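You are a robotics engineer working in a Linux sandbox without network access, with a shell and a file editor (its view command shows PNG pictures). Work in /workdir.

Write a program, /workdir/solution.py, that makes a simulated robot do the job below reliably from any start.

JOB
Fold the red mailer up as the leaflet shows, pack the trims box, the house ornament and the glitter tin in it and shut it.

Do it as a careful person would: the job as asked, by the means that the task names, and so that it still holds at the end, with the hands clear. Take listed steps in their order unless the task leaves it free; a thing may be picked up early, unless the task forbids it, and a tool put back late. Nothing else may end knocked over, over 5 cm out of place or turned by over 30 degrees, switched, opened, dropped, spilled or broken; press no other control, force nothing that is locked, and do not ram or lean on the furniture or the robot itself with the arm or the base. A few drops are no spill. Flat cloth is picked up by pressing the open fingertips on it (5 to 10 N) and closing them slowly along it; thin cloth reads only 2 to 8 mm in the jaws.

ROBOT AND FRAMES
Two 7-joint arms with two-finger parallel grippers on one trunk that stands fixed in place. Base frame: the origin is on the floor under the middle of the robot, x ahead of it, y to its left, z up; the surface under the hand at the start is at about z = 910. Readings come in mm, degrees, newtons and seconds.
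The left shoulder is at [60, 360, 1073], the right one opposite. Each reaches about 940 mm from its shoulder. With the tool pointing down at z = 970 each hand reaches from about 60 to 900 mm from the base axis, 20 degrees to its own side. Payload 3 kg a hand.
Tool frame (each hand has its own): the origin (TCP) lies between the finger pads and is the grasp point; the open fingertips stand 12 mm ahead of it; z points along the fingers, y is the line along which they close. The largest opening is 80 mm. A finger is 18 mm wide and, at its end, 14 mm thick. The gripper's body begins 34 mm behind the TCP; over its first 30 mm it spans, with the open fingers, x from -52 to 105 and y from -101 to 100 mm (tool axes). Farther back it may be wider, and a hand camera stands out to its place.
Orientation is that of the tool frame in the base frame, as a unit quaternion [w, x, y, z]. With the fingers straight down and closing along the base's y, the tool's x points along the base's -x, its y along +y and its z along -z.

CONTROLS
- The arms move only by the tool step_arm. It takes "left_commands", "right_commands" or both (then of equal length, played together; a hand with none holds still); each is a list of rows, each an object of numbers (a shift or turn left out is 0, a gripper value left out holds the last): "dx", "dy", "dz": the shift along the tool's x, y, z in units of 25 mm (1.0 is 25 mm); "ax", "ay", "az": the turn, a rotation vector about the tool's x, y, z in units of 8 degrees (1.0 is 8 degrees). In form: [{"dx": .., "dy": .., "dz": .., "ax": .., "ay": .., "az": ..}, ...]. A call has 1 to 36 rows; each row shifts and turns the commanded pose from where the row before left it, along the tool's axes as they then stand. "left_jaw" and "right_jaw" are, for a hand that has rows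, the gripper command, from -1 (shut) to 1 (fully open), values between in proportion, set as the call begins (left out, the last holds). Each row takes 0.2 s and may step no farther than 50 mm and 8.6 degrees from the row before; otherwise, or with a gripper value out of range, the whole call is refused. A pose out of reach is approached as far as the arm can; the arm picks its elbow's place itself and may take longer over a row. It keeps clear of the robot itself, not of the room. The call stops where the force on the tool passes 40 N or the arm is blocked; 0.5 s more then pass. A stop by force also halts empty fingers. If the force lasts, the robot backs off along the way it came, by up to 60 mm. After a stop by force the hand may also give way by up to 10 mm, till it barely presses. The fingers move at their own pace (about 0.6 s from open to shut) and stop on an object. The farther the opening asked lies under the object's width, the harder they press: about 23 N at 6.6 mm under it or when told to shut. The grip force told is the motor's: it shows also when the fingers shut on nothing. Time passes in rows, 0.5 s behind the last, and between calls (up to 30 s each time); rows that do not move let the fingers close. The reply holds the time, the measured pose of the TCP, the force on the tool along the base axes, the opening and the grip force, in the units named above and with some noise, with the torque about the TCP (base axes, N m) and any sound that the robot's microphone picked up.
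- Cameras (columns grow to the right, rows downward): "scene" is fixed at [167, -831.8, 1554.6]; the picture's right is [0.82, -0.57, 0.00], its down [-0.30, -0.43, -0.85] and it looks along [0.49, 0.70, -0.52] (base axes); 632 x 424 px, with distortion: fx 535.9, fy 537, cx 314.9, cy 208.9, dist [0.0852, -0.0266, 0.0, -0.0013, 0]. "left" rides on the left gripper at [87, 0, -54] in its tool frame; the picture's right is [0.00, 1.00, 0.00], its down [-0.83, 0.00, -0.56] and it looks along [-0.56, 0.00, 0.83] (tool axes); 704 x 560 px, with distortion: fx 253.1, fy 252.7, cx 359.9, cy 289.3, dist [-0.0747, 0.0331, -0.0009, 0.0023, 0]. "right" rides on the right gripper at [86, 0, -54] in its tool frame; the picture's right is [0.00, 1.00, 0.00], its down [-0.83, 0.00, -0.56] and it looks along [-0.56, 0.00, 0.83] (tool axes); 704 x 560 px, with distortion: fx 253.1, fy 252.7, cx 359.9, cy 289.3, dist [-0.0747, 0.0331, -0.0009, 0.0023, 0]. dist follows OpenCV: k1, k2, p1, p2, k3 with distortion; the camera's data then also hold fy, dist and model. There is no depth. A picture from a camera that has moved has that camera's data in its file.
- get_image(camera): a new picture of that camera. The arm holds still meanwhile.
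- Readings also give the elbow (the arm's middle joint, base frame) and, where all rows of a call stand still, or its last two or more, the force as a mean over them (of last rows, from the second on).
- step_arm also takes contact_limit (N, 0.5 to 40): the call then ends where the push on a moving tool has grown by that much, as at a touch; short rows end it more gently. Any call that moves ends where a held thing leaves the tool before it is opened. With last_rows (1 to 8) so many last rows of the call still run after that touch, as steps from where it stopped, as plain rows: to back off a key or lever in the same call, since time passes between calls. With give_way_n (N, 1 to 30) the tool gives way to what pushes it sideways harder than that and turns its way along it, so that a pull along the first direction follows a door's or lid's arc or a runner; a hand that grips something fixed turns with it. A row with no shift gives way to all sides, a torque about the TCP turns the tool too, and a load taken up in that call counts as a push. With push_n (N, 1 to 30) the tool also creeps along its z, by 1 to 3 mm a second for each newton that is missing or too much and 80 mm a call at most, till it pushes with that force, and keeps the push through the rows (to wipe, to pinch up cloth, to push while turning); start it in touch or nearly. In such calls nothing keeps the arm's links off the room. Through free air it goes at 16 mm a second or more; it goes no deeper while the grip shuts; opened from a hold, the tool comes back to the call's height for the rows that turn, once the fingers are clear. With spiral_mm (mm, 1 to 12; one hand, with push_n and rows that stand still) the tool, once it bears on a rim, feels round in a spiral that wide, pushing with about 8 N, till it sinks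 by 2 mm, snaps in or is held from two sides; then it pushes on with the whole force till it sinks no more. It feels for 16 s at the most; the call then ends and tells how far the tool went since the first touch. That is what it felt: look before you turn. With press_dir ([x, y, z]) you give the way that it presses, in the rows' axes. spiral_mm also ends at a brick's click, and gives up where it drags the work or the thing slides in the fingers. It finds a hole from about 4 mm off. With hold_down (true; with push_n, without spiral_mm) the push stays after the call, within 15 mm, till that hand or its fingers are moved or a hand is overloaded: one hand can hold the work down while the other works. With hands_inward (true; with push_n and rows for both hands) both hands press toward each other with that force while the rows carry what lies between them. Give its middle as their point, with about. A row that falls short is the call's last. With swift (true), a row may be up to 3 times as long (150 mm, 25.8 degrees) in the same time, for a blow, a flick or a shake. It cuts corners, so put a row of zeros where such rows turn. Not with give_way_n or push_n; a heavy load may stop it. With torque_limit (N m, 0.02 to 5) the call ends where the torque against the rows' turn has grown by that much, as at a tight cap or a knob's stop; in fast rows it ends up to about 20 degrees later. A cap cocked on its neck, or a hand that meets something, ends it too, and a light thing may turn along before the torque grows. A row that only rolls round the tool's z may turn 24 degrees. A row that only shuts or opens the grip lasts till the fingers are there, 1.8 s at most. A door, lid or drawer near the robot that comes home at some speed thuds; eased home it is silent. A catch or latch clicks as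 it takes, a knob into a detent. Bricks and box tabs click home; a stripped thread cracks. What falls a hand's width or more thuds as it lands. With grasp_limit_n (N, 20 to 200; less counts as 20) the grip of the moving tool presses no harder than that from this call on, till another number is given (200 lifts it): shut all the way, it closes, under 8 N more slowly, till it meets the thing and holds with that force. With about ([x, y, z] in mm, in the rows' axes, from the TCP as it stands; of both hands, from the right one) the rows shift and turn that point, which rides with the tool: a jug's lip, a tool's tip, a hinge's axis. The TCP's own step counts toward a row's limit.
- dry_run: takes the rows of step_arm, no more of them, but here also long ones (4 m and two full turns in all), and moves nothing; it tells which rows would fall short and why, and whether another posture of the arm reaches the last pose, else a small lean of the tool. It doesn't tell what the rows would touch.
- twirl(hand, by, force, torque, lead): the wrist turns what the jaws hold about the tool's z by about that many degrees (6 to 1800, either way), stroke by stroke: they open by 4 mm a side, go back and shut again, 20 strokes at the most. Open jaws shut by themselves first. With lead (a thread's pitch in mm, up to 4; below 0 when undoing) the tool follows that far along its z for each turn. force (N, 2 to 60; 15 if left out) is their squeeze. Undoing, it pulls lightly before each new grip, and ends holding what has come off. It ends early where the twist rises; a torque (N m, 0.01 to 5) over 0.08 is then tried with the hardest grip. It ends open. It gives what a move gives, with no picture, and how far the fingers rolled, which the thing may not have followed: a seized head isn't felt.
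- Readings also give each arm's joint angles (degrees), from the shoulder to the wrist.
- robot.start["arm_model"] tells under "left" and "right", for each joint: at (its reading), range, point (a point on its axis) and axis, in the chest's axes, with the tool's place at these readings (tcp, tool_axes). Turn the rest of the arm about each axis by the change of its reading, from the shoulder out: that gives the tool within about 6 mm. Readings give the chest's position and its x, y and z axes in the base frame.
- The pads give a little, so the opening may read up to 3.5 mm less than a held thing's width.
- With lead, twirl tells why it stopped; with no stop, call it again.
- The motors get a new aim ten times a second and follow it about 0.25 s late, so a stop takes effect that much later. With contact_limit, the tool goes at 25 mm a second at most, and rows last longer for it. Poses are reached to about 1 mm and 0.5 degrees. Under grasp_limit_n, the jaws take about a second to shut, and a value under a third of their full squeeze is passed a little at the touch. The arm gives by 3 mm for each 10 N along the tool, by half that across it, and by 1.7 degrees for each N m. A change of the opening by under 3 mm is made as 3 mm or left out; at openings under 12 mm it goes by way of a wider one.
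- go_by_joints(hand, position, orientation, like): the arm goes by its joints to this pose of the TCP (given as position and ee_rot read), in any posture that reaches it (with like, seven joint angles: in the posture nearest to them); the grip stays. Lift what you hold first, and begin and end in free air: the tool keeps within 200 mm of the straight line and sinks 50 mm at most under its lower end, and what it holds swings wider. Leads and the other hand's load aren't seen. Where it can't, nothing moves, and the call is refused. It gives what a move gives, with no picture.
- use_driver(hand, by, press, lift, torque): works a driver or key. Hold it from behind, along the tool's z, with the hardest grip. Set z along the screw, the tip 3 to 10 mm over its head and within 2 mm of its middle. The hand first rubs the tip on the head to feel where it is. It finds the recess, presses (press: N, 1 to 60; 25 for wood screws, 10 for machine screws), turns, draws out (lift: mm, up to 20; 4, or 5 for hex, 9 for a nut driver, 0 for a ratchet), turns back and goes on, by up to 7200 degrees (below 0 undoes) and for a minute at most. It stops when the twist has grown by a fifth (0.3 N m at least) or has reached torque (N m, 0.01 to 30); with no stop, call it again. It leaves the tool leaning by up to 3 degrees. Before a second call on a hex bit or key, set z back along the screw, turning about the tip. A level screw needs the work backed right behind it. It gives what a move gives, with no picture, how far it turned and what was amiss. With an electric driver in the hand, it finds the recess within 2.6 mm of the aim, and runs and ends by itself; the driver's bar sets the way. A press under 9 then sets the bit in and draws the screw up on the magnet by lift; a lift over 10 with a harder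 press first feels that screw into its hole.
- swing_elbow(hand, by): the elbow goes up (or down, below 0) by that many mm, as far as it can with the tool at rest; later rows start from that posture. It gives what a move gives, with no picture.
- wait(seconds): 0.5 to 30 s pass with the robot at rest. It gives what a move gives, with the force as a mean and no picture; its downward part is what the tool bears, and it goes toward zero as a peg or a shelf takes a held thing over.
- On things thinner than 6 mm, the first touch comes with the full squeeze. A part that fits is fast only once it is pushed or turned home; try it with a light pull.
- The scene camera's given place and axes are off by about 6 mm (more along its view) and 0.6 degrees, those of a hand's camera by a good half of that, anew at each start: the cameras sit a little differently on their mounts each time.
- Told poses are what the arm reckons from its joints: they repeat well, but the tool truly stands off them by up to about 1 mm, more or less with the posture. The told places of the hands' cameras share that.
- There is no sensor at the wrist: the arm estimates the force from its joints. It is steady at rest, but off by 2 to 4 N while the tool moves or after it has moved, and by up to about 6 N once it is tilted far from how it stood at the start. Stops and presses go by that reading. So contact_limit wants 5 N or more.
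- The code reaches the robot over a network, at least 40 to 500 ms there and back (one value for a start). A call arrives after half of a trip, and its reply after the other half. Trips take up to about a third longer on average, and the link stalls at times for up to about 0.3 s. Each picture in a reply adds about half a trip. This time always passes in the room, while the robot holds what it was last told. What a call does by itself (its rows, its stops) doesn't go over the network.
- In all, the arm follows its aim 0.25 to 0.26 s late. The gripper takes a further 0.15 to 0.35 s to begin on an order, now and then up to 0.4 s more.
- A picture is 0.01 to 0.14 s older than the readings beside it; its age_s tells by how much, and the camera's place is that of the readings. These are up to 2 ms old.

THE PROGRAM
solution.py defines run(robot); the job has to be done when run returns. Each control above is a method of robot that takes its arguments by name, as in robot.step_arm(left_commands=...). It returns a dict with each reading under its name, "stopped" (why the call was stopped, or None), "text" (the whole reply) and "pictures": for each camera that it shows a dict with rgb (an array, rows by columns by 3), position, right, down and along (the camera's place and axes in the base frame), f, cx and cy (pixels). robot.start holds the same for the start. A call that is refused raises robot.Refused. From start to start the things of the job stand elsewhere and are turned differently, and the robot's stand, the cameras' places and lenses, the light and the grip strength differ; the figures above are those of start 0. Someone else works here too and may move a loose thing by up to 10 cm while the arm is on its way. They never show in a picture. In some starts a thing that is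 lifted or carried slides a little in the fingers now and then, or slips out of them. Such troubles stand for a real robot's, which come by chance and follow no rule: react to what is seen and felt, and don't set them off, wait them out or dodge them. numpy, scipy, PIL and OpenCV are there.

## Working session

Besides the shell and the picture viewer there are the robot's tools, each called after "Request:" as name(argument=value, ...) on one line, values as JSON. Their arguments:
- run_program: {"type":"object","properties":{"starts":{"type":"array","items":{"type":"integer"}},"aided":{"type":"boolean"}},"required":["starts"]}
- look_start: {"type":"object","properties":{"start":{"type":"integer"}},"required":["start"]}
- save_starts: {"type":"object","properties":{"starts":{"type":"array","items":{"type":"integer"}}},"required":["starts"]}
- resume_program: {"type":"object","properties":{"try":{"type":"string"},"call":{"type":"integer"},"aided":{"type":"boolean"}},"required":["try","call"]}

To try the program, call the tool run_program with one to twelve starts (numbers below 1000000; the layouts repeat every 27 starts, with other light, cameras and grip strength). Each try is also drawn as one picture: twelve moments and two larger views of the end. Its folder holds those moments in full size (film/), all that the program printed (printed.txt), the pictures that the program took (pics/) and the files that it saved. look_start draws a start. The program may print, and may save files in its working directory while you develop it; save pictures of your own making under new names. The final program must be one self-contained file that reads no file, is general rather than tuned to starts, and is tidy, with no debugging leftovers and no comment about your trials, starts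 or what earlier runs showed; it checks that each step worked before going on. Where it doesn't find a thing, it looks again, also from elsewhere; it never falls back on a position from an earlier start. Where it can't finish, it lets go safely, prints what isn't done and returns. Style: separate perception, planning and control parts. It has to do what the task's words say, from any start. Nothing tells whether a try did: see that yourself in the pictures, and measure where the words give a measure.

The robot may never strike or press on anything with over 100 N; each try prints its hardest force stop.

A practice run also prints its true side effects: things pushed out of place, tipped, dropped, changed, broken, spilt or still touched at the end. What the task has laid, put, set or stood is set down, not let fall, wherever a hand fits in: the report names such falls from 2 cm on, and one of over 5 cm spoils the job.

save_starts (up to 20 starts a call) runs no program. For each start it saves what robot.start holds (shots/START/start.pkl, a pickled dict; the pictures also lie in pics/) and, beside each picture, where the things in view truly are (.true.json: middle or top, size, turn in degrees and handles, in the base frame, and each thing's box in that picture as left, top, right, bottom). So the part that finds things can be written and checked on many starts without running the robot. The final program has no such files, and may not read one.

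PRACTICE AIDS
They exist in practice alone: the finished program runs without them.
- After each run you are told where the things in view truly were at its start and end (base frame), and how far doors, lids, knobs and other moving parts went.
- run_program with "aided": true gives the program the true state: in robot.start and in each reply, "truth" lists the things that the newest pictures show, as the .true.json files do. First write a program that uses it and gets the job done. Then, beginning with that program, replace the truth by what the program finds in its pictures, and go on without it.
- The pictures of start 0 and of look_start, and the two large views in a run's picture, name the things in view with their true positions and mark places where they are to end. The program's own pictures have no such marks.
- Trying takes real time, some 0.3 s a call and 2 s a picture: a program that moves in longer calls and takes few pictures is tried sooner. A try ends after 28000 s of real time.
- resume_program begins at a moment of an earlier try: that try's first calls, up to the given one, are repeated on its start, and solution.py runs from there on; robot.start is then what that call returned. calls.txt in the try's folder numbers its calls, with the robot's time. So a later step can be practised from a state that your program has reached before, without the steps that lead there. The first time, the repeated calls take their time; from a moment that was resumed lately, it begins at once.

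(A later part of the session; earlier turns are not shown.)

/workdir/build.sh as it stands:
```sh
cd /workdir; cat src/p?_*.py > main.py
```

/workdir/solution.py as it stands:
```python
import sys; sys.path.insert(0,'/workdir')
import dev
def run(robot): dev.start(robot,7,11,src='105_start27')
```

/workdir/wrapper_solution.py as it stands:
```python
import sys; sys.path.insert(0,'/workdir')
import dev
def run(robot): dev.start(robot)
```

```bash
cd /workdir && bash build.sh && cp wrapper_solution.py solution.py && cat dev.py && cat src/p6_job.py
```

```text
"""dev wrapper: logs estimates against truth, saves the job at each step"""
import sys,pickle,traceback,glob,time
sys.path.insert(0,'/workdir')
import main; from main import *
np.set_printoptions(precision=1,suppress=True,linewidth=200)
F=[]
def log(*a):
    if not F: F.append(open('log.txt','w'))
    print(*a,file=F[0],flush=True)
def where():
    f=[x for x in traceback.extract_stack() if x.filename.endswith('main.py') and x.name not in('move','go','go_both','<listcomp>','set_jaws','attempt')]
    return '>'.join(x.name for x in f[-2:])+':%d'%f[-1].lineno if f else ''
short=lambda n:''.join(w[0] for w in n.split())
class Proxy:
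    def __init__(s,r,n=0): s.r=r; s.n=n; s.Refused=r.Refused; s.start=r.start; s.tr={}; s.raw=[(c,p,{k:v for k,v in r.start.items() if k!='pictures'}) for c,p in r.start.get('pictures',{}).items()]; s.last=r.start; s.all=[]; s.note(r.start)
    def note(s,x):
        for t in x.get('truth') or []:
            o=s.tr.get(t['name'])
            if o and t['name'] in (*THINGS,'red mailer') and np.linalg.norm(np.subtract(t['centre'],o['centre']))>12: log('  .#%d MOVED'%s.n,t['name'],np.round([*o['centre'],o['yaw']]).astype(int),'->',np.round([*t['centre'],t['yaw'],t.get('tilt',0)]).astype(int),'since',o['n'])
            s.tr[t['name']]={**t,'n':s.n}; s.all.append(t)
    def dry_run(s,**k):
        x=s.r.dry_run(**k); s.n+=1
        if not x['text'].startswith('every row'): log('  #%d DRY'%s.n,where(),x['text'][:230].replace('\n',' '))
        return x
    def get_image(s,**k):
        x=s.r.get_image(**k); s.n+=1; s.note(x)
        s.vlog(k['camera'],x)
        if s.raw is not None: s.raw.append((k['camera'],x['pictures'][k['camera']],{a:b for a,b in s.last.items() if a!='pictures'}))
        return x
    def vlog(s,c,x):
        with open('views.pkl','ab') as f: pickle.dump((s.n,c,{a:b for a,b in x['pictures'][c].items() if a!='rgb'},{a:b for a,b in s.last.items() if a not in('pictures','text','truth')},dict(s.job.world.state),dict(s.job.world.things),x.get('truth')),f)
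    def step_arm(s,**k):
        x=s.last=s.r.step_arm(**k); s.n+=1; s.note(x); H=[h for h in SIDES if h+'_commands' in k]
        ang=' '.join(short(t['name'][11:])+'=%d'%t['now'] for t in x.get('truth') or [] if 'now' in t and 'mailer' in t['name'] and abs(t['now'])>1.5 and abs(t['now']-89.5)>2)
        for t in x.get('truth') or []:
            for h in H:
                if t['name'] in THINGS and 40<x[h+'_gripper_width']<56:
                    P=make_pose(x[h+'_position'],Rotation.from_quat(np.roll(x[h+'_ee_rot'],-1)).as_matrix()); q=apply(inverse(P),t['centre'])
                    if np.linalg.norm(q)<50: ang+=' HELD%s tilt %d'%(q,t.get('tilt',0))
        heard=[l for l in x['text'].splitlines() if l.startswith('heard')]
        log('  .#%d t=%.0f'%(s.n,x['t']),where(),*['%s p%s F%s w%.1f g%.0f'%(h[0],np.round(x[h+'_position']).astype(int),np.round(x[h+'_force']).astype(int),x[h+'_gripper_width'],x[h+'_finger_force']) for h in H],ang,'|',*[str(np.round(x[h+'_joint angles']).astype(int)) for h in H])
        if x['stopped'] or heard: log('  #%d'%s.n,where(),(x['stopped'] or '')[:110],*heard)
        return x
    def __getattr__(s,name):
        def f(**k): x=s.last=getattr(s.r,name)(**k); s.n+=1; s.note(x); log('  #%d'%s.n,name,where(),x['stopped'] or '',*[str(np.round(x[h+'_joint angles']).astype(int)) for h in SIDES]); return x
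        return f
def start(robot,first=0,last=99,src=None,patch=None,at=None,call=None):
    job=Job(robot); n=0
    if src:
        d=pickle.load(open('/workdir/runs/%s/job%d.pkl'%(src,first if at is None else at),'rb')); n=d.pop('n'); job.__dict__.update(d); job.arms.reading=robot.start
        if call: n=call; job.arms.aim={h:job.arms.pose(h) for h in SIDES}
    p=job.arms.robot=Proxy(robot,n); p.job=job; p.raw=None if src else p.raw; W=World
    def report(self,tag,st=None,share=0):
        st=st or self.state; m=p.tr.get('red mailer'); o=[]
        for name in CREASES:
            t=p.tr.get('red mailer '+{'front':'front wall','back':'back wall','tuck':'tuck flap'}.get(name,name.replace('outer','outer wall').replace('inner','inner wall').replace('top','wall top').replace('wing','lid wing')))
            if t and p.n-t['n']<4 and (abs(t['now']-st[name])>2.5 or abs(t['now'])>15 and abs(t['now']-90)>1.5): o.append('%s=%d%+.0f'%(short(name),t['now'],st[name]-t['now']))
            elif not t and abs(st[name])>15: o.append('%s~%d'%(short(name),st[name]))
        log(' #%d'%p.n,tag,'%.2f'%share,np.round([st['x'],st['y'],st['yaw']]).astype(int),'err',np.array([st['x']-m['centre'][0],st['y']-m['centre'][1],wrap(st['yaw']-m['yaw'])]) if m else '',*o)
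    def hook(cls,name,after):
        g=getattr(cls,name)
        def f(self,*a,**k): r=g(self,*a,**k); after(self,r,*a); return r
        setattr(cls,name,f)
    def thing(self,r,views,name):
        t=p.tr.get(name); P=self.things[name]
        log(' #%d'%p.n,name,r,np.round([*P[:2,3],yaw_of(P)]).astype(int),'err',(np.r_[P[:3,3]+[0,0,9]-t['centre'],wrap(yaw_of(P)-t['yaw'],180)],t['tilt']) if t else '', apply(inverse(self.mailer),t['centre']) if t else '')
    hook(W,'track',lambda self,r,*a:report(self,where().split(':')[0],*r)); hook(W,'calibrate',lambda self,r,*a:report(self,'calibrate')); hook(W,'track_thing',thing)
    hook(World,'locate',lambda self,r,*a:'check_place' in where() and log(' #%d check'%p.n,where(),'%.2f'%r[1],np.array([r[0][k]-self.state[k] for k in('x','y','yaw')])))
    gb=Arms.go_back
    def go_back(self): log('== TROUBLE #%d'%p.n,sys.exc_info()[1]); gb(self)
    Arms.go_back=go_back
    if patch: patch(job)
    for i,(name,step) in enumerate(job.steps()):
        if i<first: continue
        job.arms.robot=None; pickle.dump({**job.__dict__,'n':p.n},open('job%d.pkl'%i,'wb')); job.arms.robot=p
        if i>=last: break
        log('== %d %s call %d t=%.0f'%(i,name,p.n,job.arms.reading['t']))
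        try: ok=job.attempt(name,step)
        except Exception: log(traceback.format_exc()); raise
        if i==0 and p.raw: pickle.dump((p.raw,p.all),open('survey.pkl','wb')); p.raw=None
        if not ok: log('== FAILED',name); return job
    log('== END call %d t=%.0f'%(p.n,job.arms.reading['t']))
    return job


# =================================================================================================
# The job
# =================================================================================================

OTHER = {"right": "left", "left": "right"}
SURVEY = ((0, 70, -100, 20, 240), (-40, 80, -160, 32, 230), (-40, 170, 115, -20, 250))
SEARCH = (("right", 600, -150), ("right", 720, -50), ("right", 520, -280), ("left", 620, 250))


class Worker:
    """Looks and moves relative to the mailer. A left hand's poses are the right one's, mirrored."""

    def __init__(self, robot):
        self.arms, self.world = Arms(robot), World(910.0)
        self.room = self.work_pose = None
        self.setbacks = 0                        # how often the present step has gone wrong

    def at(self, hand, pose):
        return self.world.mailer @ mirrored(pose, SIDES[hand])

    def go(self, hand, *poses, jaw=None, **options):
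        self.arms.move({hand: [self.at(hand, pose) for pose in poses]},
                       None if jaw is None else {hand: jaw}, **options)

    def go_both(self, **paths):
        self.arms.move({hand: [self.at(hand, pose) for pose in poses] for hand, poses in paths.items()})

    def here(self, hand, measured=False):
        pose = self.arms.pose(hand) if measured else self.arms.aim[hand]
        return mirrored(inverse(self.world.mailer) @ pose, SIDES[hand])

    def approach(self, hand, *poses, jaw):
        """From free air to the first pose, which the hand turns for in the lobby, and on."""
        self.go(hand, make_pose(LOBBY, poses[0]), jaw=jaw)
        self.arms.forget(hand)
        self.go(hand, *poses, settle=True)

    def retire(self, hand, lookout=LOOKOUTS[0]):
        """From free air to the lookout."""
        here = self.here(hand)
        if np.abs(here - lookout).max() > 12:
            far = np.linalg.norm(here[:3, 3] - LOOKOUTS[0][:3, 3]) > 70
            self.go(hand, *[make_pose(LOBBY, here)] * int(far), lookout, lookout)
        self.arms.forget(hand)
        self.arms.take_posture(hand, ELBOW_UP)

    def look(self, moved=None):
        """Brings the hands to their lookouts and measures the mailer, with more views if it isn't as
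        expected. moved: crease: the angle it should now have."""
        world, views, moved = self.world, [], moved or {}
        suspects = sorted(CREASES, key=lambda name: name not in moved) if self.setbacks else moved
        for lookout, cameras in zip(LOOKOUTS, (SIDES, (*SIDES, "scene"))):
            for hand in SIDES:
                self.retire(hand, lookout)
            views += [self.arms.view(camera) for camera in cameras]
            state, share = world.track(views, moved, suspects)
            if share > 0.62 and all(abs(state[name] - moved.get(name, world.state[name])) < 15 for name in CREASES):
                break
        if share < 0.6:
            raise Trouble("the mailer isn't seen as it should be")
        world.accept(state)

    def check_place(self, *hands):
        """Makes sure, just before a touch, that the mailer is still where it was measured."""
        world = self.world
        state, share = world.locate([self.arms.view(hand) for hand in hands], world.state)
        if share > 0.55 and np.linalg.norm(mailer_pose(state)[:3, 3] - world.mailer[:3, 3]) > 6:
            raise Trouble("the mailer has moved")
        if share < 0.35 and not self.setbacks:
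            raise Trouble("the mailer isn't seen where it was")

    def shut_on_card(self, hand):
        if not 1.5 < self.arms.set_jaws(hand, 0) < 8:
            raise Trouble(f"the {hand} hand missed the card")

    def hold_front(self, hand, u, height=34.0, pitch=0.0):
        """Pinches the front wall. Gives the hand's pose."""
        pose = front_pinch(u, self.world.state["front"], height, pitch)
        self.approach(hand, make_pose((u + 20, FRONT_V - 10, 160), pose), raised(pose, 70), jaw=36)
        self.check_place(hand)
        self.go(hand, pose, step=15, settle=True)
        self.shut_on_card(hand)
        return pose

    def let_go(self, hand, opening=30.0, distance=60.0):
        self.arms.set_jaws(hand, opening, rows=3)
        self.go(hand, backed(self.here(hand), distance))
        self.arms.forget(hand)

    def hold_down(self, hand, pose, force=25.0):
        self.arms.press(hand, self.at(hand, pose), force)

    def crease(self, hand, wall, pose_at, tool_point, angles, goal):
        """Presses a wall on through the angles till it is at the goal or resists. Gives the last."""
        for angle in angles:
            self.go(hand, pose_at(angle), pose_at(angle))
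            if fold_reached(self.here(hand, True), tool_point, wall) > goal or self.arms.force(hand)[2] > 20:
                break
        return angle

    def require(self, names, least, most=180):
        for name in names:
            if not least <= self.world.state[name] <= most:
                raise Trouble(f"the {name} stands at {self.world.state[name]:.0f} degrees")


class Layout(Worker):
    """Surveys the counter, moves the things about and lays the blank out at the counter's edge."""

    def overlook(self, station):
        """Both hands look at the flat blank from one of the survey's stations."""
        ahead, aside, azimuth, pitch, distance = station
        x, y, z = np.clip(apply(self.world.mailer, BLANK_MIDDLE), (520, 0, 0), (640, 180, 2000))
        poses = {hand: placed((x + ahead, y - side * aside, z), downward(side * azimuth, pitch), (0, 0, distance))
                 for hand, side in SIDES.items()}
        self.travel(**poses)
        return [self.arms.view(hand) for hand in SIDES]

    def travel(self, **poses):
        """Up, over and down."""
        aim = self.arms.aim
        self.arms.move({hand: [raised(aim[hand], 0.7 * max(pose[2, 3] - aim[hand][2, 3], 0)), pose, pose, pose]
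                        for hand, pose in poses.items()}, settle=True)
        for hand in poses:
            self.arms.forget(hand)

    def stand_by(self, hand, aside=380):
        self.travel(**{hand: placed((430, 10 - aside * SIDES[hand], self.world.state["z"] + 290), downward(180))})

    def survey(self):
        world = self.world
        first = [self.arms.view(*pair) for pair in self.arms.robot.start["pictures"].items()]
        world.state, _ = search_blank(first, world.state)
        views = [view for station in SURVEY for view in self.overlook(station)] + [self.arms.view("scene")]
        world.state, _ = search_blank(views, world.state)
        if not world.calibrate(views):
            raise Trouble("the flat blank wasn't found")
        edge = find_counter_edge(views + first, world.state)
        if edge is None:
            raise Trouble("the counter's edge wasn't found")
        for aside in (190, 380):
            self.stand_by("right", aside)
            views.append(self.arms.view("right"))
        for name in world.find_things(views, THINGS):
            views += self.seek(name)
        self.room = Room(carve_heights(views + first, world.state), world.state["z"], edge).without(world.things)
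        self.work_pose = choose_work_pose(self.room)

    def seek(self, name):
        """Looks for a thing from above, where it was last and here and there. Gives the views."""
        views, stations = [], list(SEARCH)
        if name in self.world.things:
            x, y = self.world.things[name][:2, 3]
            stations.insert(0, ("right" if y < 150 else "left", min(x - 30, 700), y))
        for hand, x, y in stations:
            self.stand_by(OTHER[hand])
            self.travel(**{hand: placed((x, y, self.world.state["z"] + 290), downward(180, 10))})
            views.append(self.arms.view(hand))
            if not self.world.find_things(views[-1:], [name]):
                return views
        raise Trouble(f"the {name} wasn't found")

    def look_round(self, name):
        """Looks straight down beside a thing, to see more exactly how much room there is."""
        x, y, z = self.world.things[name][:3, 3]
        hand, views = "right" if y < 150 else "left", []
        self.stand_by(OTHER[hand])
        for ahead, aside in ((-50, -50), (0, 50)):
            self.travel(**{hand: placed((min(x + ahead, 790), y + aside, z + 260), downward(-20 * SIDES[hand], -35))})
            views.append(self.arms.view(hand))
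        self.room = self.room.lowered(np.minimum(carve_heights(views, self.world.state),
                                                 slope_heights(views, self.world.state, (x, y))))
        if not self.world.track_thing(views, name):
            self.seek(name)

    def look_at_blank(self):
        views = self.overlook(SURVEY[0])
        state, share = self.world.locate(views, self.world.state)
        if share < 0.7:
            views += self.overlook(SURVEY[1])
            state, share = self.world.locate(views, search_blank(views, state)[0])
        if share < 0.6:
            raise Trouble("the flat blank wasn't found")
        self.world.expect(mailer_pose(state))

    def room_for(self, name, state=None, but=None):
        """The room with the mailer and the other things in it."""
        others = {other: pose for other, pose in self.world.things.items() if other not in (name, but)}
        return self.room.holding(others, state or self.world.state)

    def route(self, name, hand, end, points):
        detours = [apply(self.world.mailer, np.multiply(LOBBY, (side, 1, 1))) for side in (1, -1)]
        return plan_route(self.room_for(name), hand, self.arms.aim[hand], end, points, detours)

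    def choose_grasp(self, name, plain, sequel=None):
        """The hand, its grasp in the thing's frame and its way there; None if none has room.
        sequel(hand, grasp): the ranked ways to go on from a grasp."""
        pose = self.world.things[name]
        grasps = plan_grasps(self.room_for(name), name, pose, plain)
        if sequel:
            grasps = ranked([(cost + way[0], hand, grasp) for cost, hand, grasp in thinned(grasps, pose)
                             for way in sequel(hand, grasp)[:1]], np.inf)
        for _, hand, grasp in grasps[:12]:
            self.stand_by(OTHER[hand])
            route = self.route(name, hand, way_down(pose @ grasp)[0], hand_points(GRASP_OPENING))
            if self.arms.reaches({hand: route + way_down(pose @ grasp)}):
                return hand, grasp, route
        return None

    def come_over(self, hand, name, route, opening):
        """Takes the route to above a thing. Tells whether that is still where it was."""
        before = self.world.things[name]
        self.arms.move({hand: [*route, route[-1]]}, {hand: opening}, settle=True)
        self.arms.forget(hand)
        if not self.world.track_thing([self.arms.view(hand)], name):
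            self.seek(name)
            return False
        return displacement(name, before, self.world.things[name]) < 10

    def pick_up(self, name, plain, sequel=None):
        """Takes a thing, with a plain grasp or with any; makes room for that first if need be.
        Gives the hand and its pose in the thing's frame."""
        looked = False
        for _ in range(8):
            choice = self.choose_grasp(name, plain, sequel)
            if choice:
                hand, grasp, route = choice
                if self.come_over(hand, name, route, GRASP_OPENING) and self.grip(hand, name, grasp):
                    return hand, grasp
            elif not looked:
                self.look_round(name)
                looked = True
            elif plain and self.choose_grasp(name, False):
                self.park(name, self.room.reserving([], self.work_pose))
            else:
                self.make_room(name)
        raise Trouble(f"the {name} could not be taken")

    def grip(self, hand, name, grasp):
        """From above a thing down to it and, with it, up a little. Tells whether it was caught."""
        arms, (above, near, pose) = self.arms, way_down(self.world.things[name] @ grasp)
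        arms.move({hand: [near]}, step=20, settle=True)
        arms.move({hand: [pose]}, step=8)
        if 44 < arms.set_jaws(hand, 0, rows=5) < 64:
            arms.move({hand: [raised(pose, 10), near]}, step=15, carrying=True)
            return True
        arms.set_jaws(hand, GRASP_OPENING)
        arms.move({hand: [near, above]}, step=20)
        arms.forget(hand)
        return False

    def make_room(self, name):
        """Takes away a neighbour that hems a thing in, or else pushes the thing."""
        things = self.world.things
        distances = {other: np.linalg.norm(things[other][:3, 3] - things[name][:3, 3]) for other in things
                     if other != name and other not in self.world.packed}
        neighbour = next((other for other in sorted(distances, key=distances.get)
                          if distances[other] < 170 and self.choose_grasp(other, False)), None)
        helps = neighbour and plan_grasps(self.room_for(name, None, neighbour), name, things[name], False)
        if not helps and self.push_free(name):
            return
        if not neighbour:
            raise OutOfReach(f"there is no room to take the {name}")
        self.park(neighbour, self.room.reserving([], self.work_pose, things[name]))

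    def push_free(self, name):
        """Pushes a thing that is hemmed in to where it can be taken. Tells whether there is a way."""
        arms = self.arms
        for _, hand, poses, end in plan_pushes(self.room_for(name), name, self.world.things[name])[:10]:
            self.stand_by(OTHER[hand])
            route = self.route(name, hand, way_down(poses[0])[0], hand_points(0))
            if arms.reaches({hand: route + poses}):
                arms.move({hand: route}, {hand: 0}, settle=True)
                arms.move({hand: way_down(poses[0])[1:]}, step=10)
                arms.move({hand: poses}, step=5)
                arms.move({hand: way_down(poses[-2])[::-1]}, step=15, settle=True)
                arms.forget(hand)
                self.world.things[name] = end
                self.seek(name)
                return True
        return False

    def carry(self, hand, name, grasp, end):
        load = apply(inverse(grasp), thing_points(name) - (0, 0, 8))
        route = self.route(name, hand, end, np.vstack([hand_points(50), load]))
        self.arms.move({hand: [*route, end]}, step=25, carrying=True, settle=True)

    def park(self, name, taken):
        """Sets a thing down where it is out of the way and easy to take."""
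        arms, things = self.arms, self.world.things

        def spots(hand, grasp):
            later = self.room_for(name, open_box(self.work_pose))
            return plan_parking(self.room_for(name), later, taken, name, things[name], hand, grasp)

        hand, grasp = self.pick_up(name, False, spots)
        spot = next((spot for _, spot in spots(hand, grasp)[:10] if arms.reaches({hand: way_down(spot @ grasp)})),
                    things[name])
        above, near, pose = way_down(spot @ grasp)
        self.carry(hand, name, grasp, near)
        arms.move({hand: [raised(pose, 0.7)] * 2}, step=8, carrying=True)
        arms.set_jaws(hand, GRASP_OPENING)
        arms.forget(hand)
        things[name] = spot
        self.come_over(hand, name, [near, above], GRASP_OPENING)

    def lay_out(self):
        """Clears the way and slides the blank till its front wall stands out over the edge."""
        for name in THINGS if self.setbacks else ():
            self.seek(name)
        seen, unsettled = False, set() if self.setbacks else set(THINGS)
        for _ in range(16):
            off = inverse(self.work_pose) @ self.world.mailer
            arrived = abs(off[0, 3]) < 12 and -10 < off[1, 3] < 3 and abs(yaw_of(off)) < 2
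            path = [self.world.mailer] if arrived else plan_slide(self.room, self.world.mailer, self.work_pose)
            taken = self.room.reserving(path, self.work_pose)
            gaps = {name: taken.clearance([pose], thing_points(name))[0] for name, pose in self.world.things.items()}
            movers = [name for name in sorted(gaps, key=gaps.get)
                      if gaps[name] < 4 or arrived and name in unsettled and self.is_awkward(name)]
            if movers:
                self.park(movers[0], taken)
                unsettled.discard(movers[0])
                seen = False
            elif not seen:
                self.look_at_blank()
                seen = True
            elif arrived:
                return
            else:
                self.slide(path)
                seen = False
        raise Trouble("the blank didn't get to the counter's edge")

    def is_awkward(self, name):
        """Whether a thing will be hard to take once the box stands in the arm's way."""
        later = self.room_for(name, open_box(self.room.handy_pose(self.work_pose[1, 3])))
        return not ranked(plan_grasps(later, name, self.world.things[name], False), 2)

    def slide(self, path):
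        """Slides the blank along as much of the path as the hands can with one hold."""
        arms = self.arms

        def cage(poses, gap, height=0.0):
            return {hand: [raised(pose @ notch_pose(*notch, gap), height) for pose in poses]
                    for hand, notch in notches.items()}

        for count, notches in plan_strokes(self.room.holding(self.world.things), path)[:8]:
            above, stroke = cage(path[:1], 5, 60), cage([*path[:count:3], path[count - 1]], 0)
            if arms.reaches({hand: above[hand] + stroke[hand] for hand in SIDES}):
                break
        else:
            raise OutOfReach("the blank can't be slid from where it lies")
        arms.move(cage(path[:1] * 3, 5, 60), dict.fromkeys(SIDES, NOTCH_OPENING), settle=True)
        arms.forget(*SIDES)
        self.check_place(*SIDES)
        try:
            arms.move(cage(path[:1], 5, 5), step=15, settle=True)
            arms.move(cage(path[:1], 5, -0.4), step=2)
            arms.move(cage(path[:1], 0.8, -0.4), step=3)
            arms.move(cage(path[:count], 0.8, -0.4), step=9)
            self.world.expect(path[count - 1])
            arms.move(cage([path[count - 1]], 2, 6), step=3)
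        finally:
            arms.move({hand: [raised(arms.aim[hand], 55)] for hand in SIDES}, step=20)
            arms.forget(*SIDES)
```

```bash
cd /workdir && cat src/p7_fold.py src/p8_run.py
```

```text
class Job(Layout):
    """The leaflet's steps and the packing. Each begins and ends with the hands at their lookouts."""

    TRIES = 5

    def begin(self):
        """Looks again after a setback, and brings the mailer back to where the hands work best."""
        if self.setbacks:
            self.look()
        off = inverse(self.work_pose) @ self.world.mailer
        if np.linalg.norm(off[:2, 3]) > 15 or abs(yaw_of(off)) > 9:
            hand = "right" if self.world.state["y"] < 130 else "left"
            pose = self.hold_front(hand, 30, 44)
            self.arms.move({hand: [self.work_pose @ mirrored(pose, SIDES[hand])]}, step=10)
            self.world.expect(self.work_pose)
            self.let_go(hand)
            self.look()

    def raise_front_wall(self):
        self.look()
        if self.world.state["front"] < 20 and self.setbacks:
            self.lay_out()
            self.look()
        if self.world.state["front"] < 78:
            self.lift_front_wall(0 if self.world.state["front"] < 60 else 40)
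        self.require(["front"], 78, 95)
        self.work_pose = self.room.handy_pose(self.work_pose[1, 3])

    def lift_front_wall(self, first):
        """Lifts the wall, from that angle on, and creases it well past upright."""
        start = shift(y=-30) @ front_lift(first, 5)
        self.arms.take_posture("right", ELBOW_OUT)
        self.approach("left", raised(BASE_HOLD, 70), jaw=OPEN)
        self.approach("right", raised(start, 100), start, jaw=OPEN)
        self.check_place("left")
        self.hold_down("left", BASE_HOLD)
        self.go("right", front_lift(first, 5), step=8)
        self.go("right", *[front_lift(a) for a in (*range(0, 30, 3), *range(30, 141, 5)) if a >= first])
        angle = self.crease("right", "front", front_lift, FRONT_FINGER, range(146, 176, 3), 148)
        self.go("right", *[front_lift(a, 3) for a in range(angle - 5, 70, -5)])
        self.arms.forget("right")
        self.go("right", shift(60, 0, 80) @ self.here("right"))
        self.arms.ease_off("left", 80)
        self.look({"front": 84, "right front ear": -5, "left front ear": -5})

    def raise_back_wall(self):
        self.begin()
        if self.world.state["back"] < 76:
            self.crease_back_wall(self.world.state["back"])
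        self.require(["back"], 76, 95)

    def crease_back_wall(self, angle):
        """Raises the wall from that angle, by the lid, and creases it well past upright."""
        if angle < 40:
            self.lift_by_wing(max(angle, 0))
            self.hold_down("right", MIDDLE_HOLD)
            self.go("left", *[folded(("back", a)) @ wing_pinch(10) for a in (*range(58, 77, 3), *range(73, 54, -3))])
            self.arms.ease_off("right", 90)
            self.go("right", raised(FLAP_HOLD, 70), raised(FLAP_HOLD, 50))
            self.arms.forget("right")
            angle = 55
        else:
            self.approach("right", raised(FLAP_HOLD, 70), jaw=60)
            self.approach("left", shift(x=70) @ lid_lever(angle - 6), lid_lever(angle - 6), jaw=OPEN)
        self.hold_down("right", FLAP_HOLD)
        self.go("left", lid_lever(angle), jaw=OPEN, step=12)
        self.go("left", *map(lid_lever, sweep(angle + 3, 143, 4)))
        self.arms.ease_off("right", 120)
        way = [shift(110, 0, 65) @ back_press(125), raised(back_press(125), 30)]
        self.go("right", *way, back_press(122), jaw=0, settle=True)
        self.go("right", *map(back_press, range(126, 151, 3)))
        angle = self.crease("right", "back", back_press, FRONT_PAD, sweep(153, 168, 2.5), 148.5)
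        self.go("right", *map(back_press, np.arange(angle - 4, 122, -4)), *way[::-1], shift(90, 0, 35) @ way[0])
        self.arms.forget("right")
        self.go("left", *map(lid_lever, range(140, 73, -6)))
        self.go("left", shift(x=70) @ self.here("left"), settle=True)
        self.look({"back": 83, "lid": 0, "right back ear": -8, "left back ear": -8})

    def lift_by_wing(self, back):
        """Rolls the blank up by its front wall so that the left hand can pinch a wing, and lays it
        down again with the lid raised. back: the back wall's angle so far."""
        def wing(roll, pitch, fold, *pinch):
            return tipped(roll, -END_U, pitch) @ folded(("back", max(fold, back))) @ wing_pinch(*pinch)

        def over_base(pitch):
            return shift(*apply(tipped(0, 1, pitch), (30, -3, CARD)) - (30, -3, CARD)) @ MIDDLE_HOLD

        catch, shares = wing(26, -11, 0, 0, -47, -10, 165), sweep(0, 1, 1 / 15)[1:]
        self.approach("left", backed(catch, 70), jaw=OPEN)
        grip = self.hold_front("right", 30)
        self.go("right", *[tipped(26 * k, END_U, 5 * k) @ grip for k in sweep(0.1, 1, 0.1)])
        self.go("left", catch, step=10)
        self.go_both(right=[tipped(26 - 26 * k, END_U, 5 + 5 * k) @ grip for k in shares],
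                     left=[wing(26 - 26 * k, 43 * k - 11, 10 * k, 10 * k, 47 * k - 47, 15 * k - 10, 165 + 18 * k)
                           for k in shares])
        self.shut_on_card("left")
        self.let_go("right", 50, 70)
        self.go("right", raised(over_base(32), 60), raised(over_base(32), 2), jaw=60)
        self.go_both(right=[raised(over_base(32 - 32 * k), 1) for k in shares],
                     left=[wing(0, 32 - 32 * k, 10 + 46 * k, 10) for k in shares])

    def fold_ears(self, hand):
        self.begin()
        state, ears = self.world.state, {f"{hand} back ear": self.fold_back_ear, f"{hand} front ear": self.fold_front_ear}
        open_ears = [ear for ear in ears if state[ear] < 58]
        if open_ears:
            self.hold_front(OTHER[hand], 72, 54, 29)
            for ear in open_ears:
                ears[ear](hand, state[PANELS[ear][0]])
            self.let_go(OTHER[hand])
            self.look({**dict.fromkeys(open_ears, 70), "back": state["back"] - 2})
        self.require(ears, 58, 100)

    def fold_back_ear(self, hand, wall):
        def beside(skew, out, off):
            way = folded(("back", wall), ("back ear", 32))[:3, :3] @ (out, 0, off)
            return shift(*way) @ back_ear_pinch(32, wall, skew)

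        self.approach(hand, raised(beside(25, 65, 8), 50), beside(25, 50, 8), jaw=OPEN)
        self.go(hand, beside(25, 17, 8), beside(25, 15, -6), beside(38, 0, -6), step=10)
        self.go(hand, back_ear_pinch(32, wall), jaw=0)
        self.shut_on_card(hand)
        self.go(hand, *[back_ear_pinch(a, np.interp(a, (32, 50), (wall, 80))) for a in sweep(38, 90, 6)])
        self.go(hand, *[shift(x=-4) @ back_ear_pinch(90, 80)] * 3, jaw=14)
        pushing = back_ear_pinch(90, 80, 27)
        self.go(hand, shift(x=-8) @ pushing, shift(x=-36) @ pushing, step=5)
        way_out = ((-28, -9, 0), (-14, -15, 1), (4, -17, 2), (14, -17, 4), (14, -30, 50))
        self.go(hand, *[shift(*offset) @ pushing for offset in way_out], step=8)
        self.arms.forget(hand)

    def fold_front_ear(self, hand, wall):
        start, end = front_ear_pinch(22, wall), front_ear_pinch(122, wall)
        self.go(hand, shift(x=45) @ backed(start, 90), backed(start, 70), jaw=60, settle=True)
        self.go(hand, start, step=15)
        self.arms.set_jaws(hand, 5.5)
        self.go(hand, *[front_ear_pinch(a, wall) for a in sweep(27, 122, 5.3)])
        self.go(hand, *[end @ shift(y=7)] * 2, jaw=14)
        self.go(hand, *[end @ shift(y=10)] * 2)
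        self.go(hand, *[front_ear_pinch(a, wall) for a in sweep(122, 76, 6.6)])
        self.let_go(hand, 24)
        self.go(hand, shift(60, 0, 40) @ self.here(hand))

    def roll_side(self, hand):
        if not self.setbacks:
            self.arms.clicks = 0
        self.begin()
        if f"{hand} inner" in self.world.locked:
            return
        if self.world.state[f"{hand} outer"] > 80:
            self.approach(hand, raised(side_pinch(28, 46), 80), side_pinch(28, 46), jaw=34)
            self.lock_side(hand)
        elif hand == "right":
            self.roll_first_side()
        else:
            self.roll_second_side()
        self.look()

    def roll_first_side(self):
        """The right side, with both walls held upright so that their ears let the top down."""
        grip = self.hold_front("left", 45)
        self.raise_side("right", grip, END_U)
        self.go("left", folded(("front", 90 - self.world.state["front"])) @ grip, step=3)
        self.go("right", *map(side_roll, range(68, 153, 4)))
        self.let_go("left", 20)
        self.go("left", shift(40, 0, 170) @ self.here("left"), shift(30, -40, 70) @ lid_prop(90), jaw=0)
        self.go("left", raised(lid_prop(63), 50), lid_prop(63))
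        slack = self.arms.force("left")
        self.go("left", lid_prop(91), step=10)
        if np.linalg.norm(self.arms.force("left") - slack) > 8:      # the back ear is caught on the top's end
            self.go("right", *map(side_roll, (*range(148, 131, -4), *range(132, 153, 4))))
        self.roll_inner_wall("right")
        self.lock_side("right")
        self.go("left", lid_prop(86), raised(lid_prop(86), 55), shift(120, -100, 55) @ lid_prop(86))

    def roll_second_side(self):
        """The left side, whose ears are pressed in further first, now that the walls are stiff."""
        grip = self.hold_front("right", 58)
        for wall in ("back", "front"):
            near = shift(x=18) @ ear_press(wall, 70)
            clear = shift(25, -15 * (wall == "back"), 45) @ near
            self.retire("left")
            self.approach("left", clear, near, jaw=OPEN)
            self.go("left", *[ear_press(wall, a) for a in (*range(62, 163, 5), *range(155, 60, -8))], near, clear)
            self.arms.forget("left")
        self.retire("left")
        self.raise_side("left", grip, 100)
        self.go("left", *map(side_roll, range(68, 153, 4)))
        self.let_go("right", 20)
        self.go("right", shift(120, 0, 40) @ self.here("right"))
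        self.roll_inner_wall("left")
        self.lock_side("left")

    def raise_side(self, hand, grip, pivot):
        """Rolls the mailer up for a finger to get under the side flap, which stays on the finger as
        the mailer is laid down again."""
        roll, shares = bearing(np.sqrt((pivot + 220) ** 2 - 140 ** 2), 140), sweep(0, 1, 1 / 15)[1:]
        under = side_catch(roll, -pivot, 0, 30)
        self.go(hand, make_pose(LOBBY, under), jaw=ROLL_OPENING)
        self.go(hand, shift(36, 0, 35) @ under, settle=True)
        self.go(OTHER[hand], *[tipped(roll * k, pivot) @ grip for k in sweep(0.1, 1, 0.1)])
        self.go(hand, under, step=15)
        self.go_both(**{OTHER[hand]: [tipped(roll - roll * k, pivot) @ grip for k in shares],
                        hand: [side_catch(roll - roll * k, -pivot, 65 * k * (0.7 + 0.3 * k), 30 - 30 * k)
                               for k in shares]})

    def roll_inner_wall(self, hand):
        self.go(hand, *map(side_roll, range(156, 237, 4)))
        for opening in (38, 28):
            self.go(hand, *[side_pinch(opening, 49, 18)] * 3, jaw=opening)
        self.go(hand, *[side_pinch(14, 46)] * 3, jaw=18)

    def lock_side(self, hand):
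        """Pinches the inner wall to the outer one, time and again, and presses its tabs into the slots."""
        arms = self.arms
        for pinches in range(24):
            self.go(hand, *[side_pinch(11, 46)] * 4, jaw=0)
            if arms.opening(hand) < 9.7 + 0.03 * pinches:
                self.go(hand, *[side_pinch(11, 42)] * 2, jaw=14)
                arms.set_jaws(hand, 8.6)
                self.press_wall(hand, 31, lambda: arms.clicks)
            if arms.clicks:
                break
            arms.set_jaws(hand, arms.opening(hand) + 5, rows=2)
        arms.forget(hand)
        self.go(hand, *[side_pinch(11, 42)] * 2, jaw=16)
        self.press_wall(hand, 30, lambda: arms.force(hand)[2] > 24)
        self.let_go(hand)
        if not arms.clicks:
            raise Trouble(f"the {hand} wall's tabs didn't click home")
        self.world.state.update(rolled_side(hand), front=88, back=89)
        self.world.locked.update(rolled_side(hand))

    def press_wall(self, hand, force, enough):
        """Presses on the side wall's top with the palm, with up to that force, till it is enough."""
        z = 34.0
        for _ in range(7):
            self.go(hand, *[side_pinch(11, z)] * 3)
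            if enough():
                break
            z -= np.clip((force - self.arms.force(hand)[2]) / 2, -2, 6)
        self.go(hand, *[side_pinch(11, 41)] * 3)

    def pack(self, name):
        arms, world, side = self.arms, self.world, SLOTS[name]
        if self.setbacks:
            self.seek(name)
        self.begin()
        if self.is_packed(name):
            return
        hand, grasp = self.pick_up(name, plain=True)
        facing = turn("z", -90 - yaw_of(grasp))
        end = world.mailer @ slot_pose(name) @ facing @ grasp
        inward = -side * world.mailer[:3, 0]

        def over(height, way):
            return shift(*inward * way) @ raised(end, height)

        self.carry(hand, name, grasp, over(84, 12))
        self.check_place(*SIDES)
        arms.move({hand: [over(12, 8), over(2, 0), end]}, step=12, carrying=True)
        width = arms.opening(hand)
        arms.move({hand: [end] * 4}, {hand: width + 7})
        world.things[name] = world.mailer @ shift(55.5 * side, 3, CARD) @ facing
        arms.forget(hand)
        if side:                                 # the inner finger nudges it out, to make room for the third
            arms.move({hand: [end, end, over(0, -1.5), over(0, -3), over(0, -3)]}, {hand: width - 1})
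            arms.move({hand: [over(0, 1.5)] * 2}, {hand: width + 5})
        arms.move({hand: [over(25, 6), over(90, 12), over(90, 12)]}, step=15)
        arms.forget(hand)
        if not world.track_thing([arms.view(hand)], name) or not self.is_packed(name):
            raise Trouble(f"the {name} isn't seen in the box")
        world.packed[name] = inverse(world.mailer) @ world.things[name]
        self.look()

    def is_packed(self, name):
        u, v, _ = apply(inverse(self.world.mailer), self.world.things[name][:3, 3])
        return abs(u) < OUTER_U - 20 and abs(v) < BACK_V - 15

    def fold_wings(self):
        self.work_pose = self.room.handy_pose(min(self.work_pose[1, 3], 100))
        self.begin()
        for hand in ("left", "right"):
            if self.world.state[f"{hand} wing"] < 86:
                self.fold_wing(hand)
        self.require(["left wing", "right wing"], 86, 105)

    def fold_wing(self, hand):
        self.hold_front(OTHER[hand], 42, 52)
        start = shift(y=12) @ wing_press(0)
        self.approach(hand, shift(50, -50, 60) @ start, shift(45, 0, 20) @ start, start, jaw=OPEN)
        self.go(hand, *map(wing_press, (*range(0, 100, 6), *range(102, 175, 4), *range(168, 70, -8))),
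                shift(30, -20, 20) @ wing_press(72))
        self.arms.forget(hand)
        self.let_go(OTHER[hand], distance=110)
        self.look({f"{hand} wing": 91})

    def fold_tuck(self):
        self.begin()
        state = self.world.state
        if state["tuck"] < 42:
            self.crease_tuck(state["lid"], state["tuck"])
        self.require(["tuck"], 42)

    def hold_left_wall(self):
        self.approach("left", shift(90, 0, 90) @ TOP_HOLD, raised(TOP_HOLD, 20), jaw=70)
        self.check_place("left")
        self.hold_down("left", TOP_HOLD, 18)

    def leave_left_wall(self):
        self.arms.ease_off("left", 8)
        self.go("left", shift(70, 0, 30) @ self.here("left"))
        self.arms.forget("left")

    def crease_tuck(self, lid, angle):
        """Pinches the tuck flap, which stands at that angle, and folds it with the lid drawn back."""
        start, first = tuck_pinch(lid, angle), max(angle, 15 - lid)
        self.approach("right", shift(30, -40, 10) @ backed(start, 50), backed(start, 50), jaw=50)
        self.hold_left_wall()
        self.go("right", start, step=15)
        self.go("right", *[tuck_pinch(lid, first)] * 3, jaw=0)
        self.shut_on_card("right")
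        self.go("right", *[tuck_pinch(lid - (lid + 11) * k, first + (102 - first) * k) for k in sweep(0, 1, 1 / 17)])
        rest = max(lid - 40, 0)
        self.go("right", *[tuck_pinch(rest - (rest + 11) * k, 54 + 48 * k) for k in sweep(7 / 8, 0, 1 / 8)])
        self.let_go("right", 30, 45)
        self.leave_left_wall()
        self.look({"lid": rest, "tuck": 50})

    def shut_lid(self):
        if self.setbacks:
            self.fold_tuck()
        lid, tuck = self.world.state["lid"], self.world.state["tuck"]
        if lid < 87:
            inside = lid > 58 and tuck > 90
            stroke = list(map(lid_press, sweep(lid - 4, 93, 0.9))) if inside else closing_stroke(lid, tuck)
            self.approach("right", shift(40, -70, 35) @ stroke[0], raised(stroke[0], 25), jaw=STRADDLE)
            self.hold_left_wall()
            self.go("right", *stroke, *stroke[-1:] * 10, step=10)
            self.go("right", raised(stroke[-1], 90), step=10)
            self.arms.forget("right")
            self.leave_left_wall()
            self.look({"lid": 91, "tuck": 88})
        self.require(["lid"], 87)

    def steps(self):
        return [("find the mailer and the things", self.survey),
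                ("lay the blank out", self.lay_out),
                ("raise the front wall", self.raise_front_wall),
                ("raise the back wall", self.raise_back_wall),
                *[(f"fold the {hand} ears in", partial(self.fold_ears, hand)) for hand in ("left", "right")],
                *[(f"roll the {hand} wall in", partial(self.roll_side, hand)) for hand in ("right", "left")],
                *[(f"pack the {name}", partial(self.pack, name)) for name in SLOTS],
                ("fold the lid's wings", self.fold_wings),
                ("fold the tuck flap", self.fold_tuck),
                ("shut the lid", self.shut_lid)]

    def attempt(self, name, step):
        """Does a step. After a trouble the hands go back to free air and the step begins anew, with
        a new look. Tells whether it got done."""
        for self.setbacks in range(self.TRIES):
            try:
                step()
                return True
            except Trouble as trouble:
                print(f"Trying to {name}: {trouble}.")
                self.arms.go_back()
        return False


def run(robot):
    job = Job(robot)
    steps = job.steps()
    for index, (name, step) in enumerate(steps):
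        if not job.attempt(name, step):
            print("Not done:", "; ".join(name for name, _ in steps[index:]))
            return
    print("The mailer is folded, packed and shut.")
```

```bash
cd /workdir && cat src/p5_control.py src/p3_world.py
```

```text
# =================================================================================================
# Control
# =================================================================================================

class OutOfReach(Trouble):
    """The arm can't follow a path; nothing of its last part was moved."""


class LostGrip(Trouble):
    """What a hand held has left its fingers."""


def rotation_between(a, b):
    return Rotation.from_matrix(a[:3, :3].T @ b[:3, :3]).as_rotvec(degrees=True)


def lean_and_azimuth(pose, hand):
    """The hand's lean as a rotation vector, and its camera's azimuth within the wrist's range."""
    z = pose[:3, 2]
    axis = np.cross((0, 0, -1.0), z)
    size = np.linalg.norm(axis)
    lean = axis / max(size, 1e-9) * bearing(-z[2], size)
    x = Rotation.from_rotvec(-lean, degrees=True).apply(pose[:3, 0])
    lowest = (-70 if hand == "left" else -290) - 60 * z[1]
    return lean, (bearing(x[0], x[1]) - lowest) % 360 + lowest


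def between(a, b, hand, step, swing=7.5, least=1):
    """Poses from a to b, no more than a step and a swing apart, b included."""
    way, rotation = b[:3, 3] - a[:3, 3], rotation_between(a, b)
    angle = np.linalg.norm(rotation)
    if angle < 25:
        def axes(k):
            return a[:3, :3] @ Rotation.from_rotvec(rotation * k, degrees=True).as_matrix()
    else:
        (lean, azimuth), (end_lean, end_azimuth) = lean_and_azimuth(a, hand), lean_and_azimuth(b, hand)
        angle = abs(end_azimuth - azimuth) + np.linalg.norm(end_lean - lean)

        def axes(k):
            leaning = Rotation.from_rotvec(lean + (end_lean - lean) * k, degrees=True).as_matrix()
            return leaning @ downward(azimuth + (end_azimuth - azimuth) * k)[:3, :3]
    count = int(np.ceil(max(np.linalg.norm(way) / step, angle / swing, least) - 1e-6))
    return [make_pose(a[:3, 3] + way * k, axes(k)) for k in np.arange(1, count + 1) / count]


def rows_along(poses):
    rows = []
    for a, b in zip(poses, poses[1:]):
        values = [*apply(inverse(a), b[:3, 3]) / 25, *rotation_between(a, b) / 8]
        rows.append(dict(zip(("dx", "dy", "dz", "ax", "ay", "az"), map(float, values))))
    return rows


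ELBOW_UP = (0, -25, 20, 143, 35, 36, -45)        # joint angles of either arm at its lookout
ELBOW_OUT = (-80, 45, 125, 142, -55, 40, 30)


class Arms:
    """Moves the hands along base frame poses and keeps the newest readings."""

    ROWS = 36

    def __init__(self, robot):
        self.robot, self.reading = robot, robot.start
        self.aim = {hand: self.pose(hand) for hand in SIDES}
        self.asked = dict.fromkeys(SIDES, OPEN)
        self.leaning = {}                        # hand: how its aim was shifted to press straight
        self.trail = []                          # (poses, openings) that lead back to free air
        self.clicks = 0

    def pose(self, hand):
        quaternion = np.roll(self.reading[f"{hand}_ee_rot"], -1)
        return make_pose(self.reading[f"{hand}_position"], Rotation.from_quat(quaternion).as_matrix())

    def force(self, hand):
        return np.array(self.reading[f"{hand}_force"])

    def opening(self, hand):
        return self.reading[f"{hand}_gripper_width"]

    def view(self, camera, picture=None):
        if picture is None:
            reply = self.robot.get_image(camera=camera)
            self.clicks += "click" in self._heard(reply)
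            picture = reply["pictures"][camera]
        hands = {hand: (self.pose(hand), self.opening(hand), np.array(self.reading[f"{hand}_elbow"]))
                 for hand in SIDES}
        return View(camera, picture, hands)

    def reaches(self, paths):
        """Whether the arms can follow the paths, told without moving."""
        return self._in_reach({f"{hand}_commands": rows_along([self.aim[hand], *poses[:self.ROWS]])
                               for hand, poses in self._fill(paths, 120, 25).items()})

    def move(self, paths, jaws=None, step=40.0, settle=False, carrying=False, **options):
        """Moves each hand through its poses. jaws: the openings asked as the move begins.
        settle: the move ends in free air, where the aim can be set to the measured pose.
        carrying: it is a trouble if what the fingers hold leaves them."""
        ahead = self._fill(paths, step)
        openings = {f"{hand}_jaw": float(opening) * 2 / OPEN - 1 for hand, opening in (jaws or {}).items()}
        self.trail.append(({hand: [self.aim[hand]] for hand in paths}, dict(self.asked)))
        self.asked.update(jaws or {})
        while any(ahead.values()):
            commands = {f"{hand}_commands": rows_along([self.aim[hand], *poses[:self.ROWS]])
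                        for hand, poses in ahead.items()}
            length = max(sum(np.abs(list(row.values())).sum() for row in rows) for rows in commands.values())
            if length > 2.5 and not self._in_reach(commands):
                raise OutOfReach(f"a move of the {' and '.join(paths)} hand is out of reach")
            try:
                self.reading = self.robot.step_arm(**commands, **openings, **options)
            except self.robot.Refused as refusal:
                raise Trouble(f"a move was refused: {refusal}")
            self.clicks += "click" in self._heard(self.reading)
            stop = self.reading["stopped"]
            row = re.search(r"row (\d+)", stop or "")
            done = min(int(row.group(1)) - 1 if row else self.ROWS, len(next(iter(ahead.values()))) - bool(stop))
            for hand, poses in ahead.items():
                self.trail[-1][0][hand] += poses[:done]
                self.aim[hand] = self.trail[-1][0][hand][-1]
            ahead = {hand: poses[done:] for hand, poses in ahead.items()}
            if not stop:
                continue
            self.aim.update({hand: self.pose(hand) for hand in paths})
            if "held thing" not in stop:
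                raise Trouble(stop.split(";")[0])
            if carrying:
                self.forget(*paths)
                raise LostGrip("the thing left the fingers")
            ahead = self._fill(ahead, step)
        if settle:
            self.aim.update({hand: self.pose(hand) for hand in paths})

    def take_posture(self, hand, joints):
        """Keeps the tool's pose, in free air, and bends the arm about as the joint angles say."""
        if np.abs(np.subtract(self.reading[f"{hand}_joint angles"], joints)[[0, 2]]).max() < 45:
            return
        quaternion = np.roll(Rotation.from_matrix(self.aim[hand][:3, :3]).as_quat(), 1)
        try:
            self.reading = self.robot.go_by_joints(hand=hand, position=self.aim[hand][:3, 3].tolist(),
                                                   orientation=quaternion.tolist(), like=list(joints))
        except self.robot.Refused:
            return
        self.aim[hand] = self.pose(hand)

    def set_jaws(self, hand, opening, rows=4):
        """Gives the fingers time to get to the opening or to meet something. Tells where they are."""
        self.move({hand: [self.aim[hand]] * rows}, {hand: opening})
        return self.opening(hand)

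    def press(self, hand, pose, force):
        """Presses down at the pose and stays so, without dragging what is under the fingers."""
        self.move({hand: [raised(pose, 3)]})
        options = dict(press_dir=[float(-a) for a in pose[2, :3]], hold_down=True)
        self.leaning[hand] = np.zeros(3)
        for push in (9, force):
            self.move({hand: [self.aim[hand]] * 5}, push_n=push, **options)
        self.leaning[hand] = self.force(hand) * (0.3, 0.3, 0)
        self.move({hand: [shift(*self.leaning[hand]) @ self.aim[hand]] * 2}, push_n=force, **options)
        del self.trail[-3:]

    def ease_off(self, hand, height=20.0):
        """Ends a press."""
        start = shift(*-self.leaning.pop(hand)) @ self.aim[hand]
        try:
            self.move({hand: [raised(start, 9), raised(start, 9 + height)]}, step=3, settle=True)
        except Trouble:
            self.move({hand: [raised(self.aim[hand], height)]}, step=3, settle=True)
        self.trail.pop()

    def forget(self, *hands):
        """The hands are in free air, so their ways there need never be gone back."""
        for (poses, _), hand in itertools.product(self.trail, hands):
            poses.pop(hand, None)
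        self.trail = [entry for entry in self.trail if entry[0]]

    def go_back(self):
        """Takes the hands back the way they came, opening them where they had closed."""
        for hand in list(self.leaning):
            self.ease_off(hand)
        trail = list(self.trail)
        for poses, openings in reversed(trail):
            try:
                self.move({hand: path[::-1] for hand, path in poses.items()}, step=20)
                for hand in poses:
                    if openings[hand] > self.asked[hand]:
                        self.set_jaws(hand, openings[hand])
            except Trouble:
                continue
        self.trail = []

    def _fill(self, paths, step, swing=7.5):
        """Lists of poses, a row apart, that lead the hands through their paths in step."""
        filled = {hand: [self.aim[hand]] for hand in paths}
        for index in range(max(map(len, paths.values()))):
            legs = {hand: (filled[hand][-1], path[min(index, len(path) - 1)], hand, step, swing)
                    for hand, path in paths.items()}
            count = max(len(between(*leg)) for leg in legs.values())
            for hand, leg in legs.items():
                filled[hand] += between(*leg, count)
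        return {hand: poses[1:] for hand, poses in filled.items()}

    def _in_reach(self, commands):
        try:
            return self.robot.dry_run(**commands)["text"].startswith("every row is in reach")
        except self.robot.Refused:
            return False

    @staticmethod
    def _heard(reply):
        return "".join(line for line in reply["text"].splitlines() if line.startswith("heard"))



class World:
    """What is known of the mailer, the things and the cameras' mounts."""

    MOUNT_SPREAD = {key: size * (1.7 if camera == "scene" else 1) for camera, keys in MOUNT_KEYS.items()
                    for key, size in zip(keys, (3.5, 3.5, 4.5, 0.35, 0.35, 0.35))}

    def __init__(self, z):
        self.state = {**dict.fromkeys([*CREASES, *self.MOUNT_SPREAD, "x", "y", "yaw"], 0.0), "z": z}
        self.things = {}                         # name: the pose of its foot
        self.packed = {}                         # name: that pose in the mailer's frame
        self.locked = set()                      # creases that can't move any more

    @property
    def mailer(self):
        return mailer_pose(self.state)

    def expect(self, pose):
        self.accept({**self.state, "x": pose[0, 3], "y": pose[1, 3], "yaw": yaw_of(pose)})

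    def calibrate(self, views, freedom=1.0):
        """Fits the cameras' mounts together with the flat blank. Tells whether all agrees."""
        spread = {key: size * freedom for key, size in self.MOUNT_SPREAD.items()}
        self.state, share = fit_mailer(views, self.state, {"x": 20, "y": 20, "yaw": 5, **spread})
        return share > 0.7

    def accept(self, state):
        self.state = state
        self.things.update({name: self.mailer @ pose for name, pose in self.packed.items()})

    def track(self, views, moved, suspects):
        """The mailer's state and the share of its rims found. moved: crease: the angle it should now
        have; suspects: the creases that may stand at any angle."""
        fits = []
        for prior in ({**self.state, **moved}, self.state)[:1 + bool(moved)]:
            fits.append(self._measure_folds(views, *self.locate(views, prior, moved), suspects))
            if fits[-1][1] > 0.78:
                break
        return max(fits, key=lambda fit: fit[1])

    def locate(self, views, prior, moved=()):
        """The mailer's state, near the prior one or shifted, and the share of its rims found."""
        fit = self._fit(views, prior, moved)
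        if fit[1] < 0.75:
            overlap, state = Overlap(views), prior
            for step, count in ((24, 11), (8, 5)):
                offsets = np.array(sorted(np.arange(-5, 6) * step, key=abs)[:count])
                state = overlap.scan(state, x=state["x"] + offsets, y=state["y"] + offsets)
                state = overlap.scan(state, yaw=state["yaw"] + offsets / 4)
            other = self._fit(views, state, moved)
            if other[1] > fit[1] + 0.05:
                return other
        return fit

    def _fit(self, views, prior, moved):
        spread = {name: 8 if name in moved else 2 for name in CREASES if name not in self.locked}
        return fit_mailer(views, prior, {"x": 8, "y": 8, "yaw": 4, **spread})

    def _measure_folds(self, views, state, share, suspects):
        """Tries every angle for the creases whose panels don't clearly show where the state has them."""
        overlap, angles, changed = Overlap(views), np.arange(-15.0, 127, 3), []
        expected, found = rim_support(views, state)
        for name in suspects:
            if name in self.locked or found @ BEYOND[name] > 0.65 * expected @ BEYOND[name] + 2:
                continue
            options = [{**state, name: angle} for angle in (state[name], *angles)]
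            supports = [rim_support(views, option) for option in options]
            scores = np.array([np.dot((-0.45, 1), support).sum() + overlap(option) / 10
                               for support, option in zip(supports, options)])
            best = scores.argmax()
            if scores[best] > scores[0] + 3.5 and supports[best][1] @ BEYOND[name] > 4:
                state, (expected, found) = options[best], supports[best]
                changed.append(name)
        return self._fit(views, state, changed) if changed else (state, share)

    def find_things(self, views, names, height=0.0):
        """Searches the counter for things. Gives the names of those that were not found."""
        grid, z = Grid((350, 1020), (-600, 600), 3.0), self.state["z"] + height + THING_HEIGHT
        missing = []
        for name, guesses in search_things(views, self.state, names, grid, z).items():
            pose, match = max((fit_thing(views, self.state, name, guess) for guess in guesses), key=lambda fit: fit[1])
            if match > GOOD_MATCH[name]:
                self.things[name] = pose
            else:
                missing.append(name)
        return missing

    def track_thing(self, views, name):
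        """Tells whether the thing was found again, at its last place or elsewhere."""
        pose, match = fit_thing(views, self.state, name, self.things[name])
        if match > GOOD_MATCH[name] - 0.25 * (displacement(name, pose, self.things[name]) < 6):
            self.things[name] = pose
            return True
        return not self.find_things(views, [name])


def displacement(name, a, b):
    """How far a thing's outline lies apart in two poses."""
    outline = [(0, 0, 0)] if name == "glitter tin" else [(x, y, 0) for x, y in THINGS[name]]
    return np.linalg.norm(apply(a, outline) - apply(b, outline), axis=1).max()


GOOD_MATCH = {"trims box": 0.82, "house ornament": 0.82, "glitter tin": 0.66}
```

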